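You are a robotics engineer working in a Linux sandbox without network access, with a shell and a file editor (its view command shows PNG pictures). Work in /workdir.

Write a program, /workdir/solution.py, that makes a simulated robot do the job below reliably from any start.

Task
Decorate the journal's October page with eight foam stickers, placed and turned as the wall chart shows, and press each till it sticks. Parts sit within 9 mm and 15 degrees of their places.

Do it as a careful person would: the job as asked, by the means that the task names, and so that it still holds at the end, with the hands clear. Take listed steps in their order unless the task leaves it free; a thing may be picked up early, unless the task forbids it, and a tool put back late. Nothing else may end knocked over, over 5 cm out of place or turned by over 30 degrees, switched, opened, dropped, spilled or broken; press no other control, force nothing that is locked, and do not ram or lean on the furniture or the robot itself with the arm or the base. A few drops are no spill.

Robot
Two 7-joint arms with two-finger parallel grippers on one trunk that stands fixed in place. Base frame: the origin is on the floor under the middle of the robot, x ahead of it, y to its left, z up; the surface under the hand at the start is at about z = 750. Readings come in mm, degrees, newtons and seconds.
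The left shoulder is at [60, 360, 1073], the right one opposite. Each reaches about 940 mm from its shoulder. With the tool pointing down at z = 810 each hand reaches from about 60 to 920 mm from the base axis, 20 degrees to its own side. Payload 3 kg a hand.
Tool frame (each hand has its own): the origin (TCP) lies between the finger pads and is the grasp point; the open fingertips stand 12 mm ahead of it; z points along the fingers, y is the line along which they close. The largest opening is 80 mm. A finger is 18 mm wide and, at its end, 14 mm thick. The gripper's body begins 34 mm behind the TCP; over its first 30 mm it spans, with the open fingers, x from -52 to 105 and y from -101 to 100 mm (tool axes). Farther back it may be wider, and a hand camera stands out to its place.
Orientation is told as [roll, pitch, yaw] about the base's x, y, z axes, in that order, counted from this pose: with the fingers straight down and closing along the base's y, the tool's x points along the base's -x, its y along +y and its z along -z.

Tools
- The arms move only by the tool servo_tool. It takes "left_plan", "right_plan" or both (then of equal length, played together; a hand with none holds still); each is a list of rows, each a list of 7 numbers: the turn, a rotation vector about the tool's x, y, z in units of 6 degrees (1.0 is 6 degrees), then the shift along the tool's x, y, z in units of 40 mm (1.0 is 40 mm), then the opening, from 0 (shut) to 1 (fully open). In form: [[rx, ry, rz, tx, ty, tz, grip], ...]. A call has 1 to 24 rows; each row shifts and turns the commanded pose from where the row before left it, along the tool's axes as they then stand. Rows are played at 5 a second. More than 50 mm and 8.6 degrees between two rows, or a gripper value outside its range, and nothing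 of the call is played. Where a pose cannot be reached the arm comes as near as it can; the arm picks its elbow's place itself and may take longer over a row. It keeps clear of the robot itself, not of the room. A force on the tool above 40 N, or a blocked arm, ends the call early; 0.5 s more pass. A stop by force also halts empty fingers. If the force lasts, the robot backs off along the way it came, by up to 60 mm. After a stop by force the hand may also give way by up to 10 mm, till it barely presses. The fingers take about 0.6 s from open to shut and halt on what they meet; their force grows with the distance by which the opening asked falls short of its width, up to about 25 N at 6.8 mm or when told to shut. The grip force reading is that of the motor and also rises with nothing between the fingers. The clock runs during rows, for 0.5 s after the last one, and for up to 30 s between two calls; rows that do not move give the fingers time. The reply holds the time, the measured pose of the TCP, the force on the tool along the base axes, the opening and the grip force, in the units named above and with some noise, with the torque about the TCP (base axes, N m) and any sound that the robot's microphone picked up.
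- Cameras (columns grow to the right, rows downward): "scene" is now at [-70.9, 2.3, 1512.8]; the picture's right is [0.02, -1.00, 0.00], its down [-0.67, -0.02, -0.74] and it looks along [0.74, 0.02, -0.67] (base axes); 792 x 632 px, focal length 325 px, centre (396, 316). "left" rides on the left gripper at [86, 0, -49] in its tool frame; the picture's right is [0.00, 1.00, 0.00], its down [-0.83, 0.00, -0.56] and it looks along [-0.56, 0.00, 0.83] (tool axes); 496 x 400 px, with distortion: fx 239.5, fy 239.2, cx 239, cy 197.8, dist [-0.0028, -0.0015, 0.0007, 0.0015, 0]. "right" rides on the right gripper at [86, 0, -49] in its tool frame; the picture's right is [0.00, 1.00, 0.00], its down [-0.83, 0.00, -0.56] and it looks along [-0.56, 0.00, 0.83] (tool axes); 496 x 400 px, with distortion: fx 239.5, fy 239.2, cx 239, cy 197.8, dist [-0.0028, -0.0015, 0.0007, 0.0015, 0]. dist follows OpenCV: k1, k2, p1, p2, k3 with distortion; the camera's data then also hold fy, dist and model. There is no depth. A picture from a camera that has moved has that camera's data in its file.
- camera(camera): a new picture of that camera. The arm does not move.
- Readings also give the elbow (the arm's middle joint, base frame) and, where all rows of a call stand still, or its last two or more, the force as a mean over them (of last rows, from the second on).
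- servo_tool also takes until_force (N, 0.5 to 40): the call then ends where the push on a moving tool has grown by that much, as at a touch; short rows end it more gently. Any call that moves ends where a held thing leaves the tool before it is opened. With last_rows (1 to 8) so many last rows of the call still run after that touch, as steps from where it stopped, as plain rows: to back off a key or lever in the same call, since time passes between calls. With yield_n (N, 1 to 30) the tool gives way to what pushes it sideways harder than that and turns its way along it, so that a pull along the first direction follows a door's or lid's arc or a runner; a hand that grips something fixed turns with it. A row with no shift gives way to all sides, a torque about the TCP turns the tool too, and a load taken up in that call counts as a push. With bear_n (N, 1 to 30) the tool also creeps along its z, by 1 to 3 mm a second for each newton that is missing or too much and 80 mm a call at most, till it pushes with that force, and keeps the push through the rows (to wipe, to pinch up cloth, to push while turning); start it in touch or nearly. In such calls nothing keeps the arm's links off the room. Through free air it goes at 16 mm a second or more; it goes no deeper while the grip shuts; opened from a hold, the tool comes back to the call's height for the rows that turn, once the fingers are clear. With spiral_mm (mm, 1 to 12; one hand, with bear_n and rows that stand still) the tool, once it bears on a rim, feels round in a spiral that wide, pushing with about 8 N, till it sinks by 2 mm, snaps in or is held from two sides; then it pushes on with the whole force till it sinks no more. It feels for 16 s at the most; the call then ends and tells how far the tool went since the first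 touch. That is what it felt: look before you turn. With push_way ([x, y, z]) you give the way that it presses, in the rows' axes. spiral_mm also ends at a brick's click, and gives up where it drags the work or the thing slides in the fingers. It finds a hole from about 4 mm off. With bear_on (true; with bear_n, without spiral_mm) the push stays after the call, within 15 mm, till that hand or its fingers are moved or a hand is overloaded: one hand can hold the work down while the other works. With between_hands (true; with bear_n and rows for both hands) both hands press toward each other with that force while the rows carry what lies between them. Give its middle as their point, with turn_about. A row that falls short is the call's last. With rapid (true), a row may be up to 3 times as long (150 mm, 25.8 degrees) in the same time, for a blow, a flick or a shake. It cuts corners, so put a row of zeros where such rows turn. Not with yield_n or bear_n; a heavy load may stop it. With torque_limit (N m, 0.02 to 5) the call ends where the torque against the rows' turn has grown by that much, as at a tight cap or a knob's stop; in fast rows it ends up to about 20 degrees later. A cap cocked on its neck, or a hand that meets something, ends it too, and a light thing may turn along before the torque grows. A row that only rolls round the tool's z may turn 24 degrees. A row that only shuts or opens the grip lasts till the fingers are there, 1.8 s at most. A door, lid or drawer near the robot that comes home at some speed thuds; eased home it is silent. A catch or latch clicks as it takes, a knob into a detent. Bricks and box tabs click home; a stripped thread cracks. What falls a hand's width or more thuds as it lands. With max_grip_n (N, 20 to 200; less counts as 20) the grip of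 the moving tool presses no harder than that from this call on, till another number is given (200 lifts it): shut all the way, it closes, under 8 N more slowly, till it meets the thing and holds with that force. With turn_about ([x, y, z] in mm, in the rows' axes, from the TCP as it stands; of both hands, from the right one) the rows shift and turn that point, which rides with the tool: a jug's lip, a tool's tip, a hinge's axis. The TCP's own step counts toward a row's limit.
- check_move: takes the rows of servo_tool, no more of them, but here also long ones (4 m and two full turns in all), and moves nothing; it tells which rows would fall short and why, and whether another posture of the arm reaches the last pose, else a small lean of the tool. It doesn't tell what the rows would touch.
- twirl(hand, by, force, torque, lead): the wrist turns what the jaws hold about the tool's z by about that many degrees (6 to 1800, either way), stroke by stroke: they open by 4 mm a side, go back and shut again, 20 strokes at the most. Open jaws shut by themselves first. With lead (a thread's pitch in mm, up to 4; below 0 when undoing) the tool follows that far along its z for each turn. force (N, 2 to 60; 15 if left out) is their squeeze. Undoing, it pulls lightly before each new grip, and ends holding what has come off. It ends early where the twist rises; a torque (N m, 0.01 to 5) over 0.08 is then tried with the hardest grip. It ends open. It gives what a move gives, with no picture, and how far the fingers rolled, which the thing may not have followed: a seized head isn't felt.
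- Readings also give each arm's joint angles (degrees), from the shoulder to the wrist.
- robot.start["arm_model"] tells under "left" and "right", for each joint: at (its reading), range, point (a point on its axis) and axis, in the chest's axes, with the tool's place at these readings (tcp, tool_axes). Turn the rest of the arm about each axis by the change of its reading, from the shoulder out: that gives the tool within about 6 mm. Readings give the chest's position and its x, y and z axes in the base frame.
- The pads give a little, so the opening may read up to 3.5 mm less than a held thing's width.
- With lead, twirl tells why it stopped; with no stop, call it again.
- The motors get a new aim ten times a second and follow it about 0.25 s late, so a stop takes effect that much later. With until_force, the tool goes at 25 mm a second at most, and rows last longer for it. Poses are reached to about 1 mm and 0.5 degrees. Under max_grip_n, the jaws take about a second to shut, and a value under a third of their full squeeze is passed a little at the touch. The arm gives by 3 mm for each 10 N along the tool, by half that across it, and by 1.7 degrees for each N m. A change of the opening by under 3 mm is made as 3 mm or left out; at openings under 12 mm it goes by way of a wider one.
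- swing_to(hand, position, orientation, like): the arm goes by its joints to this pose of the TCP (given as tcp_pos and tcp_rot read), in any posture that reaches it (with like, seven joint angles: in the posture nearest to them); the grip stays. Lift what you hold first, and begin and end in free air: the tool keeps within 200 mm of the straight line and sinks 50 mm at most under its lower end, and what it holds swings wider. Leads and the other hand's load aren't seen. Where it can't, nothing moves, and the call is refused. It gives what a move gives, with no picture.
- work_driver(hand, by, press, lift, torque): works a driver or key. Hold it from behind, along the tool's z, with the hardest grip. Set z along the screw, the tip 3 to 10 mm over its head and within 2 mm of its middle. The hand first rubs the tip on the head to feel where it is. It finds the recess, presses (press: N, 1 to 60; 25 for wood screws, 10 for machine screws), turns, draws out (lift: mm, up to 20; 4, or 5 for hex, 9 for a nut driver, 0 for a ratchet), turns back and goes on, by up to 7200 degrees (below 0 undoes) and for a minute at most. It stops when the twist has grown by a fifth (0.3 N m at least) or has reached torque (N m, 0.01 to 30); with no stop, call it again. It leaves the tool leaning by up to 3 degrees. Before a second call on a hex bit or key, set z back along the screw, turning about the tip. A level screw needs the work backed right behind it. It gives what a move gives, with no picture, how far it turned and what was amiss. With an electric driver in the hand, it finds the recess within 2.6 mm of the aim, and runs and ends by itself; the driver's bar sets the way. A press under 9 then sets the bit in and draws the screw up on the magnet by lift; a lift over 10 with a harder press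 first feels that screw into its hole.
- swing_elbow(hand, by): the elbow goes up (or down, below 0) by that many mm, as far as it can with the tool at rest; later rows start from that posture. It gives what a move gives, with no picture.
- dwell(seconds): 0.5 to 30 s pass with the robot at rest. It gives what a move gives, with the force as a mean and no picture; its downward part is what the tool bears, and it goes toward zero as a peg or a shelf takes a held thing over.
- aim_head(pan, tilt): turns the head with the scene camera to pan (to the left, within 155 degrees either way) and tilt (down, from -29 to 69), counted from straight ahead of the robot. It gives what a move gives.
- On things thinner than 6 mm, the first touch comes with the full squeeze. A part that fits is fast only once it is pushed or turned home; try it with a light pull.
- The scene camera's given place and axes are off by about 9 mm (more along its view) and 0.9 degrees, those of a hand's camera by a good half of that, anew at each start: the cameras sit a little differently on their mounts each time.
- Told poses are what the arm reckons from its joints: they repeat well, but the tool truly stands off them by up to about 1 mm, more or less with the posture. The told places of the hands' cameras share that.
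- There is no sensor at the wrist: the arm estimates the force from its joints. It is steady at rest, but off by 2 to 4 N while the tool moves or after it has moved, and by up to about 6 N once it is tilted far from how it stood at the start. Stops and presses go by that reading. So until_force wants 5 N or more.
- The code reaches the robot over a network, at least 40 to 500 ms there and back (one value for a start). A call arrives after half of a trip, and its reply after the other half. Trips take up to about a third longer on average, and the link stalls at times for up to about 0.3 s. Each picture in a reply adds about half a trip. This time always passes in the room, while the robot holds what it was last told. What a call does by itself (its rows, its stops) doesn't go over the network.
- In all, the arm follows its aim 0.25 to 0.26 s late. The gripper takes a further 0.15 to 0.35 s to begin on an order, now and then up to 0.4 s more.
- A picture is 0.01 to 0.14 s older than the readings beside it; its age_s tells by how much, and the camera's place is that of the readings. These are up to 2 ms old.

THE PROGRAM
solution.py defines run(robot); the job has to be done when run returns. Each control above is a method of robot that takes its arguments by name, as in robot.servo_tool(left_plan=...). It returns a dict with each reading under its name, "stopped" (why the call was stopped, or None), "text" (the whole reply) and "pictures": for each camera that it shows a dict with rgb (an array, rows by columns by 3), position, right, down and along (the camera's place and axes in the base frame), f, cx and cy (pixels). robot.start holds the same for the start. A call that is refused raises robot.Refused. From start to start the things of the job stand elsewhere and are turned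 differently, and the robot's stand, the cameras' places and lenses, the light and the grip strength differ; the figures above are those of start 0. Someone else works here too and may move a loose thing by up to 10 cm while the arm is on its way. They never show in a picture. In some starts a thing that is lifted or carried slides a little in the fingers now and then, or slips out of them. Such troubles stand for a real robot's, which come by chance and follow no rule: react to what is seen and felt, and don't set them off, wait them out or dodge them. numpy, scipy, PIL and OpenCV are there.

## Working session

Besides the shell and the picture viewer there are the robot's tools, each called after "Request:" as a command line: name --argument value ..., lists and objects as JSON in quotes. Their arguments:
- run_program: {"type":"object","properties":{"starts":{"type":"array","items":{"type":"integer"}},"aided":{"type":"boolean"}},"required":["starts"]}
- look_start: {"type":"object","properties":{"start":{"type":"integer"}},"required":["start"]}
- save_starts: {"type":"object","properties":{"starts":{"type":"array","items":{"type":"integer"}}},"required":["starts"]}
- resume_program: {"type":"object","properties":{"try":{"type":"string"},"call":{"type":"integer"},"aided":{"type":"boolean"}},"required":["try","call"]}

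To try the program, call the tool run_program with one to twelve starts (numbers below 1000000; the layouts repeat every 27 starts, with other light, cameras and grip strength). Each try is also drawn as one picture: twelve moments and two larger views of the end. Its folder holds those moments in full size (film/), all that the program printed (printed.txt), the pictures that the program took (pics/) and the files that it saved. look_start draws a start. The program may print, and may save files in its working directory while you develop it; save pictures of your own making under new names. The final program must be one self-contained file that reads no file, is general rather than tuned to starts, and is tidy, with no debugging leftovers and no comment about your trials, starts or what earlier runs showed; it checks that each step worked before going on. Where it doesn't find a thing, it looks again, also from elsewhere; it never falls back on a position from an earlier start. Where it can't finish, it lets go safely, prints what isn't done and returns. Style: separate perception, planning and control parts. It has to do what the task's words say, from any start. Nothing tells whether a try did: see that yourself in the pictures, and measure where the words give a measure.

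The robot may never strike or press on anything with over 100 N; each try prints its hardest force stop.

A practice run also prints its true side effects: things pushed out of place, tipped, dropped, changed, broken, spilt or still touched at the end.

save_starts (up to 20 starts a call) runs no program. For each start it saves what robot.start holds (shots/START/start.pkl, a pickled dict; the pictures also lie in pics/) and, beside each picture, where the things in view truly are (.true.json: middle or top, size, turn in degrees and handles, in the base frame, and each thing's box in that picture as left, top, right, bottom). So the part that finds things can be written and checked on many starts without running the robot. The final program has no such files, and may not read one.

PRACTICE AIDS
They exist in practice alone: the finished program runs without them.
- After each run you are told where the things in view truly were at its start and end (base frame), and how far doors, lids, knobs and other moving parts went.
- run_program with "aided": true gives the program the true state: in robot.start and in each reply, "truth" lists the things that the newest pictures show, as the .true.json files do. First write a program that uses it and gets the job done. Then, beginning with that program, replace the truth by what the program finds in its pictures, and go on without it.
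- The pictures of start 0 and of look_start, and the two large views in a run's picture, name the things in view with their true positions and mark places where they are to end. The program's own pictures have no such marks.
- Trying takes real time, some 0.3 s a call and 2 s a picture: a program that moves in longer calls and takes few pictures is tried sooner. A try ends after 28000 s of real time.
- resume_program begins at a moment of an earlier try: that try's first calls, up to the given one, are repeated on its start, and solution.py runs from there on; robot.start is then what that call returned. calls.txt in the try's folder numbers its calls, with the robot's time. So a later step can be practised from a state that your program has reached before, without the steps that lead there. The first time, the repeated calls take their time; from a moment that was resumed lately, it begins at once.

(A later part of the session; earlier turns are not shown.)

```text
truly, parts that move: tracker page fold turns from 0 (shut) to 60 (open) degrees: 0 at the start, 0 to 0 on the way, 0 at the end; tracker page fold turns from 0 (shut) to 60 (open) degrees: -0.6 at the start, -0.7 to -0.6 on the way, -0.7 at the end; tracker page turns from 0 (shut) to 124 (open) degrees: -0.3 at the start, -1.2 to -0.3 on the way, -1.2 at the end; thermal printer design dial turns from -45 (shut) to 45 (open) degrees: -0 at the start, -0 to -0 on the way, -0 at the end; print key slides from 0 (shut) to 2 (open) mm: -0 at the start, -0 to -0 on the way, -0 at the end; thermal printer power switch slides from 0 (shut) to 10 (open) mm: 0 at the start, 0 to 0 on the way, 0 at the end; thermal printer lid turns from 0 (shut) to 105 (open) degrees: -0 at the start, -0 to -0 on the way, -0 at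 the end; tracker page fold turns from 0 (shut) to 60 (open) degrees: 0 at the start, 0 to 0.9 on the way, 0.2 at the end
Done: the sticker for 28 mm from the page's left and 30 mm from its top, off by 0.7 mm and 0 degrees.
Done: the sticker for 77 mm from the page's left and 24 mm from its top, off by 1.6 mm and 5 degrees.
Done: the sticker for 120 mm from the page's left and 33 mm from its top, off by 2.3 mm and 6 degrees.
Done: the sticker for 119 mm from the page's left and 100 mm from its top, off by 2.2 mm and 4 degrees.
Done: the sticker for 19 mm from the page's left and 136 mm from its top, off by 1.0 mm and 0 degrees.
Done: the sticker for 23 mm from the page's left and 183 mm from its top, off by 0.9 mm and 2 degrees.
Done: the sticker for 68 mm from the page's left and 185 mm from its top, off by 0.6 mm and 1 degrees.
Done: the sticker for 117 mm from the page's left and 180 mm from its top, off by 2.6 mm and 2 degrees.

start 5026: the program ran to its end; ended at 964 s after 510 calls; force stops 0; side effects: none; picture: runs/054_start5026/film.png
truly, at the start (base frame, mm): foam ice cream sticker middle [828.0, -135.0, 780.0], turned -86.0 degrees; foam donut sticker middle [696.0, -89.0, 780.0], turned -86.0 degrees; foam ice lolly sticker middle [756.0, -84.0, 780.0], turned -86.0 degrees; foam macaron sticker middle [823.0, -79.0, 780.0], turned -86.0 degrees; foam cupcake sticker middle [704.0, -201.0, 780.0], turned -86.0 degrees; foam cheesecake sticker middle [760.0, -140.0, 780.0], turned -86.0 degrees; foam chocolate cake sticker middle [764.0, -196.0, 780.0], turned -86.0 degrees; foam strawberry sticker middle [700.0, -145.0, 780.0], turned -86.0 degrees; magenta gel pen cap middle [658.0, 53.0, 885.0], turned 67.0 degrees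; pink highlighter cap middle [675.0, 85.0, 866.0], turned 77.0 degrees; black fineliner cap middle [669.0, 29.0, 879.0], turned 64.0 degrees; grey fineliner cap middle [704.0, 97.0, 879.0], turned 170.0 degrees; blue fineliner cap middle [693.0, 18.0, 879.0], turned 82.0 degrees; mint highlighter cap middle [728.0, 75.0, 866.0], turned 119.0 degrees; lilac highlighter cap middle [724.0, 35.0, 866.0], turned 78.0 degrees; magenta gel pen middle [668.0, 54.0, 827.0], turned 67.0 degrees
truly, at the end (base frame, mm): foam ice cream sticker middle [679.0, 219.0, 759.0], turned -80.0 degrees; foam donut sticker middle [689.0, 175.0, 759.0], turned -92.0 degrees; foam ice lolly sticker middle [682.0, 133.0, 759.0], turned -112.0 degrees; foam macaron sticker middle [613.0, 131.0, 759.0], turned -84.0 degrees; foam cupcake sticker middle [530.0, 223.0, 759.0], turned -69.0 degrees; foam cheesecake sticker middle [525.0, 181.0, 759.0], turned -89.0 degrees; foam chocolate cake sticker middle [531.0, 134.0, 759.0], turned -110.0 degrees; foam strawberry sticker middle [576.0, 233.0, 759.0], turned -90.0 degrees; washi tape roll middle [535.0, 568.0, 757.0], turned -20.0 degrees; cupcake sticker middle [558.0, 498.0, 762.0], turned -94.0 degrees; donut sticker middle [606.0, 491.0, 759.0], turned -94.0 degrees; star sticker sheet middle [600.0, 640.0, 750.0], turned -97.0 degrees; sticker pack middle [633.0, 459.0, 757.0], turned -94.0 degrees; sticker book cover middle [570.0, 445.0, 757.0], turned to -0.0 degrees (shut 0.0, open 175.0); ice cream sticker middle [617.0, 436.0, 758.0], turned -94.0 degrees; macaron sticker middle [563.0, 429.0, 761.0], turned -91.0 degrees
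truly, parts that move: sticker sheet fold turns from 0 (shut) to 70 (open) degrees: 0 at the start, 0 to 0 on the way, -0 at the end; thermal printer design dial turns from -45 (shut) to 45 (open) degrees: -0 at the start, -0 to -0 on the way, -0 at the end; thermal printer power switch slides from 0 (shut) to 10 (open) mm: 0 at the start, 0 to 0 on the way, 0 at the end; print key slides from 0 (shut) to 2 (open) mm: -0 at the start, -0 to -0 on the way, -0 at the end; thermal printer lid turns from 0 (shut) to 105 (open) degrees: -0 at the start, -0 to -0 on the way, -0 at the end; sticker sheet fold turns from 0 (shut) to 70 (open) degrees: 0 at the start, 0 to 0 on the way, 0 at the end; sticker pack end flap turns from 0 (shut) to 178 (open) degrees: -0 at the start, -0 to -0 on the way, -0 at the end; sticker sheet fold turns from 0 (shut) to 70 (open) degrees: -0 at the start, -0 to -0 on the way, -0 at the end
Done: the sticker for 28 mm from the page's left and 30 mm from its top, off by 0.4 mm and 0 degrees.
Done: the sticker for 77 mm from the page's left and 24 mm from its top, off by 2.1 mm and 2 degrees.
Done: the sticker for 120 mm from the page's left and 33 mm from its top, off by 1.7 mm and 3 degrees.
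Done: the sticker for 119 mm from the page's left and 99 mm from its top, off by 1.2 mm and 5 degrees.
Done: the sticker for 19 mm from the page's left and 135 mm from its top, off by 2.5 mm and 1 degrees.
Done: the sticker for 23 mm from the page's left and 183 mm from its top, off by 2.0 mm and 0 degrees.
Done: the sticker for 68 mm from the page's left and 185 mm from its top, off by 0.7 mm and 0 degrees.
Done: the sticker for 117 mm from the page's left and 180 mm from its top, off by 1.4 mm and 0 degrees.

start 5027: the program ran to its end; ended at 1191 s after 543 calls; force stops 0; side effects: none; picture: runs/054_start5027/film.png
truly, at the start (base frame, mm): foam ice cream sticker middle [818.0, -172.0, 780.0], turned -90.0 degrees; foam donut sticker middle [690.0, -116.0, 780.0], turned -90.0 degrees; foam ice lolly sticker middle [750.0, -116.0, 780.0], turned -90.0 degrees; foam macaron sticker middle [818.0, -116.0, 780.0], turned -90.0 degrees; foam cupcake sticker middle [690.0, -228.0, 780.0], turned -90.0 degrees; foam cheesecake sticker middle [750.0, -172.0, 780.0], turned -90.0 degrees; foam chocolate cake sticker middle [750.0, -228.0, 780.0], turned -90.0 degrees; foam strawberry sticker middle [690.0, -172.0, 780.0], turned -90.0 degrees; thermal printer power switch middle [625.0, -399.0, 805.0], slid to 0.0 (shut 0.0, open 10.0); thermal printer design dial middle [629.0, -352.0, 807.0], turned to -0.0 degrees (shut -45.0, open 45.0); print key middle [627.0, -380.0, 802.0], slid to -0.0 (shut 0.0, open 2.0); thermal printer lid middle [699.0, -380.0, 805.0], turned to -0.0 degrees (shut 0.0, open 105.0); thermal printer middle [642.0, -380.0, 778.0], turned -90.0 degrees; magenta gel pen cap middle [658.0, 3.0, 885.0], turned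 67.0 degrees; pink highlighter cap middle [675.0, 35.0, 866.0], turned 77.0 degrees; grey fineliner cap middle [704.0, 47.0, 879.0], turned 170.0 degrees
truly, at the end (base frame, mm): foam ice cream sticker middle [680.0, 168.0, 759.0], turned -79.0 degrees; foam donut sticker middle [690.0, 124.0, 759.0], turned -94.0 degrees; foam ice lolly sticker middle [682.0, 83.0, 759.0], turned -115.0 degrees; foam macaron sticker middle [617.0, 79.0, 759.0], turned -90.0 degrees; foam cupcake sticker middle [531.0, 174.0, 759.0], turned -70.0 degrees; foam cheesecake sticker middle [527.0, 129.0, 759.0], turned -88.0 degrees; foam chocolate cake sticker middle [532.0, 81.0, 759.0], turned -111.0 degrees; foam strawberry sticker middle [578.0, 179.0, 759.0], turned -90.0 degrees; star sticker sheet middle [600.0, 590.0, 750.0], turned -97.0 degrees; washi tape roll middle [535.0, 518.0, 757.0], turned -20.0 degrees; thermal printer power switch middle [625.0, -399.0, 805.0], slid to 0.0 (shut 0.0, open 10.0); cupcake sticker middle [558.0, 448.0, 762.0], turned -94.0 degrees; print key middle [627.0, -380.0, 802.0], slid to -0.0 (shut 0.0, open 2.0); donut sticker middle [606.0, 441.0, 759.0], turned -94.0 degrees; washi tape roll middle [715.0, 585.0, 757.0], turned -90.0 degrees; cheesecake sticker middle [557.0, 418.0, 762.0], turned -94.0 degrees
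truly, parts that move: thermal printer power switch slides from 0 (shut) to 10 (open) mm: 0 at the start, 0 to 0 on the way, 0 at the end; thermal printer design dial turns from -45 (shut) to 45 (open) degrees: -0 at the start, -0 to -0 on the way, -0 at the end; print key slides from 0 (shut) to 2 (open) mm: -0 at the start, -0 to -0 on the way, -0 at the end; thermal printer lid turns from 0 (shut) to 105 (open) degrees: -0 at the start, -0 to -0 on the way, -0 at the end; tracker page fold turns from 0 (shut) to 60 (open) degrees: -0.6 at the start, -0.7 to -0.6 on the way, -0.7 at the end; tracker page fold turns from 0 (shut) to 60 (open) degrees: 0 at the start, 0 to 0 on the way, 0 at the end; tracker page fold turns from 0 (shut) to 60 (open) degrees: 0 at the start, 0 to 0.3 on the way, 0.3 at the end; october page turns from 0 (shut) to 178 (open) degrees: -0 at the start, -0 to -0 on the way, -0 at the end
Done: the sticker for 28 mm from the page's left and 30 mm from its top, off by 1.2 mm and 0 degrees.
Done: the sticker for 77 mm from the page's left and 24 mm from its top, off by 0.6 mm and 5 degrees.
Done: the sticker for 120 mm from the page's left and 33 mm from its top, off by 1.1 mm and 6 degrees.
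Done: the sticker for 119 mm from the page's left and 99 mm from its top, off by 1.8 mm and 1 degrees.
Done: the sticker for 19 mm from the page's left and 136 mm from its top, off by 0.7 mm and 0 degrees.
Done: the sticker for 23 mm from the page's left and 183 mm from its top, off by 0.7 mm and 1 degrees.
Done: the sticker for 68 mm from the page's left and 186 mm from its top, off by 0.7 mm and 1 degrees.
Done: the sticker for 117 mm from the page's left and 180 mm from its top, off by 3.1 mm and 1 degrees.

start 5028: the program ran to its end; ended at 1031 s after 474 calls; force stops 0; side effects: none; picture: runs/054_start5028/film.png
truly, at the start (base frame, mm): foam ice cream sticker middle [851.0, -66.0, 780.0], turned -83.0 degrees; foam donut sticker middle [716.0, -27.0, 780.0], turned -83.0 degrees; foam ice lolly sticker middle [776.0, -20.0, 780.0], turned -83.0 degrees; foam macaron sticker middle [843.0, -11.0, 780.0], turned -83.0 degrees; foam cupcake sticker middle [731.0, -138.0, 780.0], turned -83.0 degrees; foam cheesecake sticker middle [783.0, -75.0, 780.0], turned -83.0 degrees; foam chocolate cake sticker middle [790.0, -131.0, 780.0], turned -83.0 degrees; foam strawberry sticker middle [723.0, -83.0, 780.0], turned -83.0 degrees; thermal printer design dial middle [629.0, -252.0, 807.0], turned to -0.0 degrees (shut -45.0, open 45.0); print key middle [627.0, -280.0, 802.0], slid to -0.0 (shut 0.0, open 2.0); thermal printer power switch middle [625.0, -299.0, 805.0], slid to 0.0 (shut 0.0, open 10.0); thermal printer lid middle [699.0, -280.0, 805.0], turned to -0.0 degrees (shut 0.0, open 105.0); magenta gel pen cap middle [658.0, 103.0, 885.0], turned 67.0 degrees; pink highlighter cap middle [675.0, 135.0, 866.0], turned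 77.0 degrees; grey fineliner cap middle [704.0, 147.0, 879.0], turned 170.0 degrees; thermal printer middle [642.0, -280.0, 778.0], turned -90.0 degrees
truly, at the end (base frame, mm): foam ice cream sticker middle [679.0, 271.0, 759.0], turned -80.0 degrees; foam donut sticker middle [689.0, 225.0, 759.0], turned -90.0 degrees; foam ice lolly sticker middle [682.0, 182.0, 759.0], turned -114.0 degrees; foam macaron sticker middle [614.0, 180.0, 759.0], turned -90.0 degrees; foam cupcake sticker middle [530.0, 275.0, 759.0], turned -69.0 degrees; foam cheesecake sticker middle [526.0, 231.0, 759.0], turned -88.0 degrees; foam chocolate cake sticker middle [531.0, 184.0, 759.0], turned -111.0 degrees; foam strawberry sticker middle [577.0, 279.0, 759.0], turned -89.0 degrees; cupcake sticker middle [558.0, 548.0, 762.0], turned -94.0 degrees; donut sticker middle [606.0, 541.0, 759.0], turned -94.0 degrees; cheesecake sticker middle [557.0, 518.0, 762.0], turned -94.0 degrees; sticker sheet fold middle [572.0, 513.0, 761.0], turned to 0.0 degrees (shut 0.0, open 70.0); sticker pack end flap middle [535.0, 516.0, 764.0], turned to -0.0 degrees (shut 0.0, open 178.0); washi tape roll middle [535.0, 618.0, 757.0], turned -20.0 degrees; chocolate cake sticker middle [646.0, 540.0, 757.0], turned -94.0 degrees; sticker pack middle [633.0, 509.0, 757.0], turned -94.0 degrees
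truly, parts that move: thermal printer design dial turns from -45 (shut) to 45 (open) degrees: -0 at the start, -0 to -0 on the way, -0 at the end; print key slides from 0 (shut) to 2 (open) mm: -0 at the start, -0 to -0 on the way, -0 at the end; thermal printer power switch slides from 0 (shut) to 10 (open) mm: 0 at the start, 0 to 0 on the way, 0 at the end; thermal printer lid turns from 0 (shut) to 105 (open) degrees: -0 at the start, -0 to -0 on the way, -0 at the end; sticker sheet fold turns from 0 (shut) to 70 (open) degrees: 0 at the start, 0 to 0 on the way, 0 at the end; sticker pack end flap turns from 0 (shut) to 178 (open) degrees: -0 at the start, -0 to -0 on the way, -0 at the end; sticker sheet fold turns from 0 (shut) to 70 (open) degrees: -0 at the start, -0 to -0 on the way, -0 at the end; sticker sheet fold turns from 0 (shut) to 70 (open) degrees: 0 at the start, 0 to 0 on the way, 0 at the end
Done: the sticker for 28 mm from the page's left and 30 mm from its top, off by 1.0 mm and 1 degrees.
Done: the sticker for 77 mm from the page's left and 24 mm from its top, off by 1.1 mm and 0 degrees.
Done: the sticker for 120 mm from the page's left and 33 mm from its top, off by 1.0 mm and 4 degrees.
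Done: the sticker for 119 mm from the page's left and 99 mm from its top, off by 0.8 mm and 0 degrees.
Done: the sticker for 19 mm from the page's left and 135 mm from its top, off by 1.2 mm and 1 degrees.
Done: the sticker for 23 mm from the page's left and 183 mm from its top, off by 0.6 mm and 0 degrees.
Done: the sticker for 68 mm from the page's left and 185 mm from its top, off by 1.1 mm and 1 degrees.
Done: the sticker for 117 mm from the page's left and 180 mm from its top, off by 1.4 mm and 2 degrees.

start 5029: the program ran to its end; ended at 897 s after 466 calls; force stops 0; side effects: none; picture: runs/054_start5029/film.png
truly, at the start (base frame, mm): foam ice cream sticker middle [857.0, -121.0, 780.0], turned -88.0 degrees; foam donut sticker middle [726.0, -71.0, 780.0], turned -88.0 degrees; foam ice lolly sticker middle [786.0, -68.0, 780.0], turned -88.0 degrees; foam macaron sticker middle [854.0, -65.0, 780.0], turned -88.0 degrees; foam cupcake sticker middle [731.0, -183.0, 780.0], turned -88.0 degrees; foam cheesecake sticker middle [789.0, -124.0, 780.0], turned -88.0 degrees; foam chocolate cake sticker middle [791.0, -180.0, 780.0], turned -88.0 degrees; foam strawberry sticker middle [729.0, -127.0, 780.0], turned -88.0 degrees; thermal printer design dial middle [629.0, -302.0, 807.0], turned to -0.0 degrees (shut -45.0, open 45.0); grey fineliner cap middle [704.0, 97.0, 879.0], turned 170.0 degrees; print key middle [627.0, -330.0, 802.0], slid to -0.0 (shut 0.0, open 2.0); thermal printer power switch middle [625.0, -349.0, 805.0], slid to 0.0 (shut 0.0, open 10.0); pink highlighter cap middle [675.0, 85.0, 866.0], turned 77.0 degrees; thermal printer lid middle [699.0, -330.0, 805.0], turned to -0.0 degrees (shut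 0.0, open 105.0); magenta gel pen cap middle [658.0, 53.0, 885.0], turned 67.0 degrees; mint highlighter cap middle [728.0, 75.0, 866.0], turned 119.0 degrees
truly, at the end (base frame, mm): foam ice cream sticker middle [679.0, 220.0, 759.0], turned -79.0 degrees; foam donut sticker middle [690.0, 175.0, 759.0], turned -86.0 degrees; foam ice lolly sticker middle [682.0, 132.0, 759.0], turned -113.0 degrees; foam macaron sticker middle [615.0, 130.0, 759.0], turned -90.0 degrees; foam cupcake sticker middle [530.0, 225.0, 759.0], turned -70.0 degrees; foam cheesecake sticker middle [526.0, 181.0, 759.0], turned -87.0 degrees; foam chocolate cake sticker middle [533.0, 133.0, 759.0], turned -109.0 degrees; foam strawberry sticker middle [578.0, 229.0, 759.0], turned -90.0 degrees; washi tape roll middle [535.0, 568.0, 757.0], turned -20.0 degrees; cupcake sticker middle [558.0, 498.0, 762.0], turned -94.0 degrees; donut sticker middle [606.0, 491.0, 759.0], turned -94.0 degrees; cheesecake sticker middle [557.0, 468.0, 762.0], turned -94.0 degrees; star sticker sheet middle [600.0, 640.0, 750.0], turned -97.0 degrees; chocolate cake sticker middle [646.0, 490.0, 757.0], turned -94.0 degrees; sticker pack middle [633.0, 459.0, 757.0], turned -94.0 degrees; sticker book cover middle [570.0, 445.0, 757.0], turned to -0.0 degrees (shut 0.0, open 175.0)
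truly, parts that move: thermal printer design dial turns from -45 (shut) to 45 (open) degrees: -0 at the start, -0 to -0 on the way, -0 at the end; print key slides from 0 (shut) to 2 (open) mm: -0 at the start, -0 to -0 on the way, -0 at the end; thermal printer power switch slides from 0 (shut) to 10 (open) mm: 0 at the start, 0 to 0 on the way, 0 at the end; thermal printer lid turns from 0 (shut) to 105 (open) degrees: -0 at the start, -0 to -0 on the way, -0 at the end; sticker sheet fold turns from 0 (shut) to 70 (open) degrees: 0 at the start, 0 to 0 on the way, 0 at the end; sticker pack end flap turns from 0 (shut) to 178 (open) degrees: -0 at the start, -0 to -0 on the way, -0 at the end; sticker sheet fold turns from 0 (shut) to 70 (open) degrees: 0 at the start, 0 to 0 on the way, 0 at the end; sticker sheet fold turns from 0 (shut) to 70 (open) degrees: -0 at the start, -0 to -0 on the way, -0 at the end
Done: the sticker for 28 mm from the page's left and 30 mm from its top, off by 0.8 mm and 0 degrees.
Done: the sticker for 77 mm from the page's left and 24 mm from its top, off by 1.5 mm and 4 degrees.
Done: the sticker for 120 mm from the page's left and 33 mm from its top, off by 1.1 mm and 4 degrees.
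Done: the sticker for 119 mm from the page's left and 99 mm from its top, off by 1.8 mm and 0 degrees.
Done: the sticker for 19 mm from the page's left and 135 mm from its top, off by 1.6 mm and 0 degrees.
Done: the sticker for 23 mm from the page's left and 183 mm from its top, off by 0.7 mm and 1 degrees.
Done: the sticker for 68 mm from the page's left and 185 mm from its top, off by 1.3 mm and 2 degrees.
Done: the sticker for 117 mm from the page's left and 180 mm from its top, off by 1.2 mm and 1 degrees.

start 5030: the program ran to its end; ended at 945 s after 456 calls; force stops 0; side effects: none; picture: runs/054_start5030/film.png
truly, at the start (base frame, mm): foam ice cream sticker middle [813.0, -56.0, 780.0], turned -93.0 degrees; foam donut sticker middle [687.0, 6.0, 780.0], turned -93.0 degrees; foam ice lolly sticker middle [747.0, 3.0, 780.0], turned -93.0 degrees; foam macaron sticker middle [815.0, 0.0, 780.0], turned -93.0 degrees; foam cupcake sticker middle [682.0, -106.0, 780.0], turned -93.0 degrees; foam cheesecake sticker middle [745.0, -53.0, 780.0], turned -93.0 degrees; foam chocolate cake sticker middle [742.0, -109.0, 780.0], turned -93.0 degrees; foam strawberry sticker middle [685.0, -50.0, 780.0], turned -93.0 degrees; magenta gel pen cap middle [658.0, 153.0, 885.0], turned 67.0 degrees; thermal printer power switch middle [625.0, -249.0, 805.0], slid to 0.0 (shut 0.0, open 10.0); print key middle [627.0, -230.0, 802.0], slid to -0.0 (shut 0.0, open 2.0); pink highlighter cap middle [675.0, 185.0, 866.0], turned 77.0 degrees; thermal printer design dial middle [629.0, -202.0, 807.0], turned to -0.0 degrees (shut -45.0, open 45.0); striped planet sticker middle [521.0, 379.0, 766.0], turned -90.0 degrees; thermal printer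 lid middle [699.0, -230.0, 805.0], turned to -0.0 degrees (shut 0.0, open 105.0); black fineliner cap middle [669.0, 129.0, 879.0], turned 64.0 degrees
truly, at the end (base frame, mm): foam ice cream sticker middle [679.0, 319.0, 759.0], turned -80.0 degrees; foam donut sticker middle [690.0, 273.0, 759.0], turned -90.0 degrees; foam ice lolly sticker middle [683.0, 231.0, 759.0], turned -115.0 degrees; foam macaron sticker middle [616.0, 230.0, 759.0], turned -86.0 degrees; foam cupcake sticker middle [531.0, 322.0, 759.0], turned -69.0 degrees; foam cheesecake sticker middle [526.0, 280.0, 759.0], turned -90.0 degrees; foam chocolate cake sticker middle [533.0, 234.0, 759.0], turned -112.0 degrees; foam strawberry sticker middle [577.0, 329.0, 759.0], turned -91.0 degrees; cheesecake sticker middle [557.0, 568.0, 762.0], turned -94.0 degrees; cupcake sticker middle [558.0, 598.0, 762.0], turned -94.0 degrees; donut sticker middle [606.0, 591.0, 759.0], turned -94.0 degrees; macaron sticker middle [562.0, 529.0, 761.0], turned -91.0 degrees; clear sticker sheet middle [618.0, 560.0, 758.0], turned -94.0 degrees; sticker book cover middle [570.0, 545.0, 757.0], turned to -0.0 degrees (shut 0.0, open 175.0); ice cream sticker middle [617.0, 536.0, 758.0], turned -94.0 degrees; sticker pack middle [633.0, 559.0, 757.0], turned -94.0 degrees
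truly, parts that move: thermal printer power switch slides from 0 (shut) to 10 (open) mm: 0 at the start, 0 to 0 on the way, 0 at the end; print key slides from 0 (shut) to 2 (open) mm: -0 at the start, -0 to -0 on the way, -0 at the end; thermal printer design dial turns from -45 (shut) to 45 (open) degrees: -0 at the start, -0 to -0 on the way, -0 at the end; thermal printer lid turns from 0 (shut) to 105 (open) degrees: -0 at the start, -0 to -0 on the way, -0 at the end; sticker sheet fold turns from 0 (shut) to 70 (open) degrees: 0 at the start, 0 to 0 on the way, 0 at the end; sticker pack end flap turns from 0 (shut) to 178 (open) degrees: -0 at the start, -0 to -0 on the way, -0 at the end; sticker sheet fold turns from 0 (shut) to 70 (open) degrees: 0 at the start, 0 to 0 on the way, 0 at the end; sticker sheet fold turns from 0 (shut) to 70 (open) degrees: -0 at the start, -0 to -0 on the way, -0 at the end
Done: the sticker for 28 mm from the page's left and 30 mm from its top, off by 0.8 mm and 0 degrees.
Done: the sticker for 77 mm from the page's left and 24 mm from its top, off by 1.2 mm and 1 degrees.
Done: the sticker for 120 mm from the page's left and 33 mm from its top, off by 2.0 mm and 5 degrees.
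Done: the sticker for 119 mm from the page's left and 99 mm from its top, off by 1.1 mm and 3 degrees.
Done: the sticker for 19 mm from the page's left and 135 mm from its top, off by 1.1 mm and 1 degrees.
Done: the sticker for 23 mm from the page's left and 183 mm from its top, off by 2.6 mm and 1 degrees.
Done: the sticker for 68 mm from the page's left and 185 mm from its top, off by 0.3 mm and 1 degrees.
Done: the sticker for 117 mm from the page's left and 180 mm from its top, off by 1.3 mm and 2 degrees.

start 5031: the program ran to its end; ended at 1049 s after 469 calls; force stops 0; side effects: none; picture: runs/054_start5031/film.png
truly, at the start (base frame, mm): foam ice cream sticker middle [833.0, -56.0, 780.0], turned -71.0 degrees; foam donut sticker middle [694.0, -44.0, 780.0], turned -71.0 degrees; foam ice lolly sticker middle [750.0, -25.0, 780.0], turned -71.0 degrees; foam macaron sticker middle [815.0, -3.0, 780.0], turned -71.0 degrees; foam cupcake sticker middle [729.0, -150.0, 780.0], turned -71.0 degrees; foam cheesecake sticker middle [768.0, -78.0, 780.0], turned -71.0 degrees; foam chocolate cake sticker middle [786.0, -131.0, 780.0], turned -71.0 degrees; foam strawberry sticker middle [712.0, -97.0, 780.0], turned -71.0 degrees; magenta gel pen cap middle [658.0, 103.0, 885.0], turned 67.0 degrees; pink highlighter cap middle [675.0, 135.0, 866.0], turned 77.0 degrees; black fineliner cap middle [669.0, 79.0, 879.0], turned 64.0 degrees; thermal printer design dial middle [629.0, -252.0, 807.0], turned to -0.0 degrees (shut -45.0, open 45.0); grey fineliner cap middle [704.0, 147.0, 879.0], turned 170.0 degrees; thermal printer power switch middle [625.0, -299.0, 805.0], slid to 0.0 (shut 0.0, open 10.0); print key middle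 [627.0, -280.0, 802.0], slid to -0.0 (shut 0.0, open 2.0); blue fineliner cap middle [693.0, 68.0, 879.0], turned 82.0 degrees
truly, at the end (base frame, mm): foam ice cream sticker middle [679.0, 268.0, 759.0], turned -79.0 degrees; foam donut sticker middle [690.0, 220.0, 759.0], turned -90.0 degrees; foam ice lolly sticker middle [682.0, 181.0, 759.0], turned -113.0 degrees; foam macaron sticker middle [616.0, 180.0, 759.0], turned -90.0 degrees; foam cupcake sticker middle [529.0, 275.0, 759.0], turned -69.0 degrees; foam cheesecake sticker middle [523.0, 231.0, 759.0], turned -88.0 degrees; foam chocolate cake sticker middle [532.0, 183.0, 759.0], turned -111.0 degrees; foam strawberry sticker middle [576.0, 278.0, 759.0], turned -90.0 degrees; cupcake sticker middle [558.0, 548.0, 762.0], turned -94.0 degrees; donut sticker middle [606.0, 541.0, 759.0], turned -94.0 degrees; cheesecake sticker middle [557.0, 518.0, 762.0], turned -94.0 degrees; clear sticker sheet middle [618.0, 510.0, 758.0], turned -94.0 degrees; washi tape roll middle [535.0, 618.0, 757.0], turned -20.0 degrees; chocolate cake sticker middle [646.0, 540.0, 757.0], turned -94.0 degrees; sticker pack middle [633.0, 509.0, 757.0], turned -94.0 degrees; sticker book cover middle [570.0, 495.0, 757.0], turned to -0.0 degrees (shut 0.0, open 175.0)
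truly, parts that move: thermal printer design dial turns from -45 (shut) to 45 (open) degrees: -0 at the start, -0 to -0 on the way, -0 at the end; thermal printer power switch slides from 0 (shut) to 10 (open) mm: 0 at the start, 0 to 0 on the way, 0 at the end; print key slides from 0 (shut) to 2 (open) mm: -0 at the start, -0 to -0 on the way, -0 at the end; thermal printer lid turns from 0 (shut) to 105 (open) degrees: -0 at the start, -0 to -0 on the way, -0 at the end; sticker sheet fold turns from 0 (shut) to 70 (open) degrees: 0 at the start, 0 to 0 on the way, 0 at the end; sticker sheet fold turns from 0 (shut) to 70 (open) degrees: -0 at the start, -0 to -0 on the way, -0 at the end; sticker pack end flap turns from 0 (shut) to 178 (open) degrees: -0 at the start, -0 to -0 on the way, -0 at the end; sticker sheet fold turns from 0 (shut) to 70 (open) degrees: 0 at the start, 0 to 0 on the way, -0 at the end
Done: the sticker for 28 mm from the page's left and 30 mm from its top, off by 0.7 mm and 0 degrees.
Done: the sticker for 77 mm from the page's left and 24 mm from its top, off by 3.1 mm and 0 degrees.
Done: the sticker for 120 mm from the page's left and 33 mm from its top, off by 2.3 mm and 3 degrees.
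Done: the sticker for 119 mm from the page's left and 99 mm from its top, off by 2.5 mm and 0 degrees.
Done: the sticker for 19 mm from the page's left and 135 mm from its top, off by 2.0 mm and 0 degrees.
Done: the sticker for 23 mm from the page's left and 183 mm from its top, off by 0.5 mm and 1 degrees.
Done: the sticker for 68 mm from the page's left and 185 mm from its top, off by 2.8 mm and 1 degrees.
Done: the sticker for 117 mm from the page's left and 180 mm from its top, off by 1.0 mm and 1 degrees.

start 5032: the program ran to its end; ended at 906 s after 477 calls; force stops 0; side effects: none; picture: runs/054_start5032/film.png
truly, at the start (base frame, mm): foam ice cream sticker middle [828.0, 9.0, 780.0], turned -96.0 degrees; foam donut sticker middle [706.0, 78.0, 780.0], turned -96.0 degrees; foam ice lolly sticker middle [766.0, 72.0, 780.0], turned -96.0 degrees; foam macaron sticker middle [834.0, 65.0, 780.0], turned -96.0 degrees; foam cupcake sticker middle [695.0, -33.0, 780.0], turned -96.0 degrees; foam cheesecake sticker middle [760.0, 16.0, 780.0], turned -96.0 degrees; foam chocolate cake sticker middle [754.0, -39.0, 780.0], turned -96.0 degrees; foam strawberry sticker middle [701.0, 23.0, 780.0], turned -96.0 degrees; magenta gel pen cap middle [658.0, 203.0, 885.0], turned 67.0 degrees; black fineliner cap middle [669.0, 179.0, 879.0], turned 64.0 degrees; thermal printer design dial middle [629.0, -152.0, 807.0], turned to -0.0 degrees (shut -45.0, open 45.0); thermal printer power switch middle [625.0, -199.0, 805.0], slid to 0.0 (shut 0.0, open 10.0); thermal printer lid middle [699.0, -180.0, 805.0], turned to -0.0 degrees (shut 0.0, open 105.0); print key middle [627.0, -180.0, 802.0], slid to -0.0 (shut 0.0, open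 2.0); pink highlighter cap middle [675.0, 235.0, 866.0], turned 77.0 degrees; blue fineliner cap middle [693.0, 168.0, 879.0], turned 82.0 degrees
truly, at the end (base frame, mm): foam ice cream sticker middle [679.0, 371.0, 759.0], turned -79.0 degrees; foam donut sticker middle [688.0, 324.0, 759.0], turned -91.0 degrees; foam ice lolly sticker middle [681.0, 282.0, 759.0], turned -113.0 degrees; foam macaron sticker middle [612.0, 280.0, 759.0], turned -89.0 degrees; foam cupcake sticker middle [530.0, 374.0, 759.0], turned -69.0 degrees; foam cheesecake sticker middle [526.0, 329.0, 759.0], turned -89.0 degrees; foam chocolate cake sticker middle [533.0, 283.0, 759.0], turned -112.0 degrees; foam strawberry sticker middle [576.0, 381.0, 759.0], turned -89.0 degrees; macaron sticker middle [563.0, 579.0, 761.0], turned -91.0 degrees; cheesecake sticker middle [557.0, 618.0, 762.0], turned -94.0 degrees; ice cream sticker middle [617.0, 586.0, 758.0], turned -94.0 degrees; sticker book cover middle [570.0, 595.0, 757.0], turned to -0.0 degrees (shut 0.0, open 175.0); sticker sheet fold middle [541.0, 615.0, 762.0], turned to -0.0 degrees (shut 0.0, open 70.0); tracker page fold middle [606.0, 522.0, 758.0], turned to 0.9 degrees (shut 0.0, open 60.0); clear sticker sheet middle [618.0, 610.0, 758.0], turned -94.0 degrees; sticker book middle [570.0, 595.0, 753.0], turned -94.0 degrees
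truly, parts that move: thermal printer design dial turns from -45 (shut) to 45 (open) degrees: -0 at the start, -0 to -0 on the way, -0 at the end; thermal printer power switch slides from 0 (shut) to 10 (open) mm: 0 at the start, 0 to 0 on the way, 0 at the end; thermal printer lid turns from 0 (shut) to 105 (open) degrees: -0 at the start, -0 to -0 on the way, -0 at the end; print key slides from 0 (shut) to 2 (open) mm: -0 at the start, -0 to -0 on the way, -0 at the end; sticker book cover turns from 0 (shut) to 175 (open) degrees: -0 at the start, -0 to -0 on the way, -0 at the end; tracker page fold turns from 0 (shut) to 60 (open) degrees: 0.9 at the start, 0 to 0.9 on the way, 0.9 at the end; october page turns from 0 (shut) to 178 (open) degrees: -0 at the start, -0 to -0 on the way, -0 at the end; blank page turns from 0 (shut) to 178 (open) degrees: -0 at the start, -0 to -0 on the way, -0 at the end
Done: the sticker for 28 mm from the page's left and 30 mm from its top, off by 2.4 mm and 0 degrees.
Done: the sticker for 77 mm from the page's left and 24 mm from its top, off by 1.6 mm and 1 degrees.
Done: the sticker for 120 mm from the page's left and 33 mm from its top, off by 1.3 mm and 3 degrees.
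Done: the sticker for 119 mm from the page's left and 100 mm from its top, off by 2.0 mm and 1 degrees.
Done: the sticker for 19 mm from the page's left and 135 mm from its top, off by 1.3 mm and 1 degrees.
Done: the sticker for 23 mm from the page's left and 183 mm from its top, off by 0.2 mm and 0 degrees.
Done: the sticker for 68 mm from the page's left and 186 mm from its top, off by 1.1 mm and 0 degrees.
Done: the sticker for 117 mm from the page's left and 180 mm from its top, off by 1.5 mm and 2 degrees.

start 5033: the program ran to its end; ended at 1013 s after 486 calls; force stops 0; side effects: none; picture: runs/054_start5033/film.png
truly, at the start (base frame, mm): foam ice cream sticker middle [830.0, -138.0, 780.0], turned -101.0 degrees; foam donut sticker middle [714.0, -59.0, 780.0], turned -101.0 degrees; foam ice lolly sticker middle [773.0, -70.0, 780.0], turned -101.0 degrees; foam macaron sticker middle [840.0, -83.0, 780.0], turned -101.0 degrees; foam cupcake sticker middle [693.0, -169.0, 780.0], turned -101.0 degrees; foam cheesecake sticker middle [762.0, -125.0, 780.0], turned -101.0 degrees; foam chocolate cake sticker middle [752.0, -180.0, 780.0], turned -101.0 degrees; foam strawberry sticker middle [703.0, -114.0, 780.0], turned -101.0 degrees; magenta gel pen cap middle [658.0, 53.0, 885.0], turned 67.0 degrees; grey fineliner cap middle [704.0, 97.0, 879.0], turned 170.0 degrees; pink highlighter cap middle [675.0, 85.0, 866.0], turned 77.0 degrees; black fineliner cap middle [669.0, 29.0, 879.0], turned 64.0 degrees; blue fineliner cap middle [693.0, 18.0, 879.0], turned 82.0 degrees; mint highlighter cap middle [728.0, 75.0, 866.0], turned 119.0 degrees; lilac highlighter cap middle [724.0, 35.0, 866.0], turned 78.0 degrees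; magenta gel pen middle [668.0, 54.0, 827.0], turned 67.0 degrees
truly, at the end (base frame, mm): foam ice cream sticker middle [679.0, 220.0, 759.0], turned -79.0 degrees; foam donut sticker middle [689.0, 174.0, 759.0], turned -87.0 degrees; foam ice lolly sticker middle [682.0, 131.0, 759.0], turned -113.0 degrees; foam macaron sticker middle [614.0, 131.0, 759.0], turned -89.0 degrees; foam cupcake sticker middle [529.0, 226.0, 759.0], turned -70.0 degrees; foam cheesecake sticker middle [525.0, 182.0, 759.0], turned -88.0 degrees; foam chocolate cake sticker middle [531.0, 133.0, 759.0], turned -112.0 degrees; foam strawberry sticker middle [577.0, 234.0, 759.0], turned -89.0 degrees; washi tape roll middle [535.0, 568.0, 757.0], turned -20.0 degrees; cupcake sticker middle [558.0, 498.0, 762.0], turned -94.0 degrees; donut sticker middle [606.0, 491.0, 759.0], turned -94.0 degrees; cheesecake sticker middle [557.0, 468.0, 762.0], turned -94.0 degrees; star sticker sheet middle [600.0, 640.0, 750.0], turned -97.0 degrees; sticker pack middle [633.0, 459.0, 757.0], turned -94.0 degrees; sticker book cover middle [570.0, 445.0, 757.0], turned to -0.0 degrees (shut 0.0, open 175.0); ice cream sticker middle [617.0, 436.0, 758.0], turned -94.0 degrees
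truly, parts that move: thermal printer design dial turns from -45 (shut) to 45 (open) degrees: -0 at the start, -0 to -0 on the way, -0 at the end; print key slides from 0 (shut) to 2 (open) mm: -0 at the start, -0 to -0 on the way, -0 at the end; thermal printer power switch slides from 0 (shut) to 10 (open) mm: 0 at the start, 0 to 0 on the way, 0 at the end; sticker sheet fold turns from 0 (shut) to 70 (open) degrees: 0 at the start, 0 to 0 on the way, 0 at the end; sticker sheet fold turns from 0 (shut) to 70 (open) degrees: 0 at the start, 0 to 0 on the way, 0 at the end; sticker pack end flap turns from 0 (shut) to 178 (open) degrees: -0 at the start, -0 to -0 on the way, -0 at the end; sticker sheet fold turns from 0 (shut) to 70 (open) degrees: -0 at the start, -0 to -0 on the way, -0 at the end; thermal printer lid turns from 0 (shut) to 105 (open) degrees: -0 at the start, -0 to -0 on the way, -0 at the end
Done: the sticker for 28 mm from the page's left and 30 mm from its top, off by 0.5 mm and 0 degrees.
Done: the sticker for 76 mm from the page's left and 25 mm from its top, off by 1.1 mm and 3 degrees.
Done: the sticker for 120 mm from the page's left and 33 mm from its top, off by 2.3 mm and 4 degrees.
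Done: the sticker for 119 mm from the page's left and 99 mm from its top, off by 0.5 mm and 1 degrees.
Done: the sticker for 19 mm from the page's left and 136 mm from its top, off by 2.8 mm and 0 degrees.
Done: the sticker for 23 mm from the page's left and 183 mm from its top, off by 1.4 mm and 1 degrees.
Done: the sticker for 69 mm from the page's left and 185 mm from its top, off by 1.1 mm and 2 degrees.
Done: the sticker for 117 mm from the page's left and 180 mm from its top, off by 1.6 mm and 2 degrees.

start 5034: the program ran to its end; ended at 868 s after 449 calls; force stops 0; side effects: none; picture: runs/054_start5034/film.png
truly, at the start (base frame, mm): foam ice cream sticker middle [817.0, -30.0, 780.0], turned -93.0 degrees; foam donut sticker middle [692.0, 32.0, 780.0], turned -93.0 degrees; foam ice lolly sticker middle [752.0, 29.0, 780.0], turned -93.0 degrees; foam macaron sticker middle [820.0, 26.0, 780.0], turned -93.0 degrees; foam cupcake sticker middle [686.0, -79.0, 780.0], turned -93.0 degrees; foam cheesecake sticker middle [749.0, -27.0, 780.0], turned -93.0 degrees; foam chocolate cake sticker middle [746.0, -83.0, 780.0], turned -93.0 degrees; foam strawberry sticker middle [689.0, -24.0, 780.0], turned -93.0 degrees; magenta gel pen cap middle [658.0, 153.0, 885.0], turned 67.0 degrees; pink highlighter cap middle [675.0, 185.0, 866.0], turned 77.0 degrees; grey fineliner cap middle [704.0, 197.0, 879.0], turned 170.0 degrees; black fineliner cap middle [669.0, 129.0, 879.0], turned 64.0 degrees; blue fineliner cap middle [693.0, 118.0, 879.0], turned 82.0 degrees; mint highlighter cap middle [728.0, 175.0, 866.0], turned 119.0 degrees; thermal printer design dial middle [629.0, -202.0, 807.0], turned to -0.0 degrees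 (shut -45.0, open 45.0); lilac highlighter cap middle [724.0, 135.0, 866.0], turned 78.0 degrees
truly, at the end (base frame, mm): foam ice cream sticker middle [682.0, 318.0, 759.0], turned -79.0 degrees; foam donut sticker middle [692.0, 273.0, 759.0], turned -87.0 degrees; foam ice lolly sticker middle [683.0, 232.0, 759.0], turned -113.0 degrees; foam macaron sticker middle [619.0, 230.0, 759.0], turned -90.0 degrees; foam cupcake sticker middle [531.0, 326.0, 759.0], turned -70.0 degrees; foam cheesecake sticker middle [529.0, 278.0, 759.0], turned -90.0 degrees; foam chocolate cake sticker middle [534.0, 235.0, 759.0], turned -111.0 degrees; foam strawberry sticker middle [577.0, 329.0, 759.0], turned -91.0 degrees; cheesecake sticker middle [557.0, 568.0, 762.0], turned -94.0 degrees; cupcake sticker middle [558.0, 598.0, 762.0], turned -94.0 degrees; donut sticker middle [606.0, 591.0, 759.0], turned -94.0 degrees; macaron sticker middle [563.0, 529.0, 761.0], turned -91.0 degrees; clear sticker sheet middle [618.0, 560.0, 758.0], turned -94.0 degrees; sticker book cover middle [570.0, 545.0, 757.0], turned to -0.0 degrees (shut 0.0, open 175.0); ice cream sticker middle [617.0, 536.0, 758.0], turned -94.0 degrees; sticker pack middle [633.0, 559.0, 757.0], turned -94.0 degrees
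truly, parts that move: thermal printer design dial turns from -45 (shut) to 45 (open) degrees: -0 at the start, -0 to -0 on the way, -0 at the end; print key slides from 0 (shut) to 2 (open) mm: -0 at the start, -0 to -0 on the way, -0 at the end; thermal printer power switch slides from 0 (shut) to 10 (open) mm: 0 at the start, 0 to 0 on the way, 0 at the end; sticker sheet fold turns from 0 (shut) to 70 (open) degrees: 0 at the start, 0 to 0 on the way, 0 at the end; sticker pack end flap turns from 0 (shut) to 178 (open) degrees: -0 at the start, -0 to -0 on the way, -0 at the end; sticker sheet fold turns from 0 (shut) to 70 (open) degrees: -0 at the start, -0 to -0 on the way, -0 at the end; thermal printer lid turns from 0 (shut) to 105 (open) degrees: -0 at the start, -0 to -0 on the way, -0 at the end; october page turns from 0 (shut) to 178 (open) degrees: -0 at the start, -0 to -0 on the way, -0 at the end
Done: the sticker for 28 mm from the page's left and 30 mm from its top, off by 0.7 mm and 0 degrees.
Done: the sticker for 77 mm from the page's left and 24 mm from its top, off by 2.1 mm and 3 degrees.
Done: the sticker for 120 mm from the page's left and 33 mm from its top, off by 1.3 mm and 3 degrees.
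Done: the sticker for 119 mm from the page's left and 99 mm from its top, off by 2.4 mm and 1 degrees.
Done: the sticker for 19 mm from the page's left and 136 mm from its top, off by 2.6 mm and 1 degrees.
Done: the sticker for 23 mm from the page's left and 183 mm from its top, off by 1.1 mm and 0 degrees.
Done: the sticker for 68 mm from the page's left and 185 mm from its top, off by 2.1 mm and 2 degrees.
Done: the sticker for 117 mm from the page's left and 180 mm from its top, off by 1.8 mm and 2 degrees.
```

```bash
cd /workdir && cmp solution.py dev/solution_053.py && echo same && wc -l solution.py && python3 dev/hunts.py 054 && cat dev/t_hunts.py && cat dev/hunts.py
```

```text
same
2373 solution.py
054_start5023 456 [(444, 864), (447, 867), (450, 869)]
054_start5024 507 []
054_start5025 476 [(464, 906), (467, 909), (470, 912)]
054_start5026 510 [(71, 121), (74, 125), (77, 129), (80, 131), (499, 951), (502, 954), (505, 956)]
054_start5027 543 [(284, 642), (287, 647), (290, 651)]
054_start5028 474 []
054_start5029 466 []
054_start5030 456 []
054_start5031 469 [(209, 482), (212, 492), (215, 495)]
054_start5032 477 [(462, 884), (465, 887), (468, 890)]
054_start5033 486 [(473, 995), (476, 999), (480, 1003)]
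054_start5034 449 []
exec(open('/workdir/dev/lib.py').read())
rows=[]
for a in sys.argv[1:]:
    run,t=a.split(':'); t=float(t); P=timed_pics('/workdir/runs/'+run)
    i=min(range(len(P)),key=lambda j:abs(P[j][0]-t+.3))
    while i+1<len(P) and P[i+1][0]-P[i][0]>1.2: i-=1
    tiles=[]
    for j in (i-2,i-1,i+2):
        im=cv2.imread(P[j][1]); im=np.uint8(255*(im/255.)**.75); cv2.putText(im,'%s %.0f'%(run[-4:],P[j][0]),(5,25),0,.8,(0,255,255),2); tiles.append(cv2.resize(im,None,fx=.62,fy=.62,interpolation=cv2.INTER_AREA))
    rows.append(np.hstack(tiles))
if len(rows)%2: rows.append(0*rows[0])
cv2.imwrite('/workdir/view/hunts.png',np.vstack([np.hstack(rows[i:i+2]) for i in range(0,len(rows),2)]))
import sys,glob,json,os
for d in sorted(glob.glob('/workdir/runs/%s_start*'%sys.argv[1])):
    L=[l.split() for l in open(d+'/calls.txt') if l.split() and l.split()[0].rstrip(':').isdigit()]
    dbl=[(int(a[0].rstrip(':')),float(a[1])) for a,b in zip(L,L[1:]) if a[-1]==b[-1]=='camera' and float(a[1])>80]
    print(os.path.basename(d),len(L),[(c,round(t)) for c,t in dbl])
```

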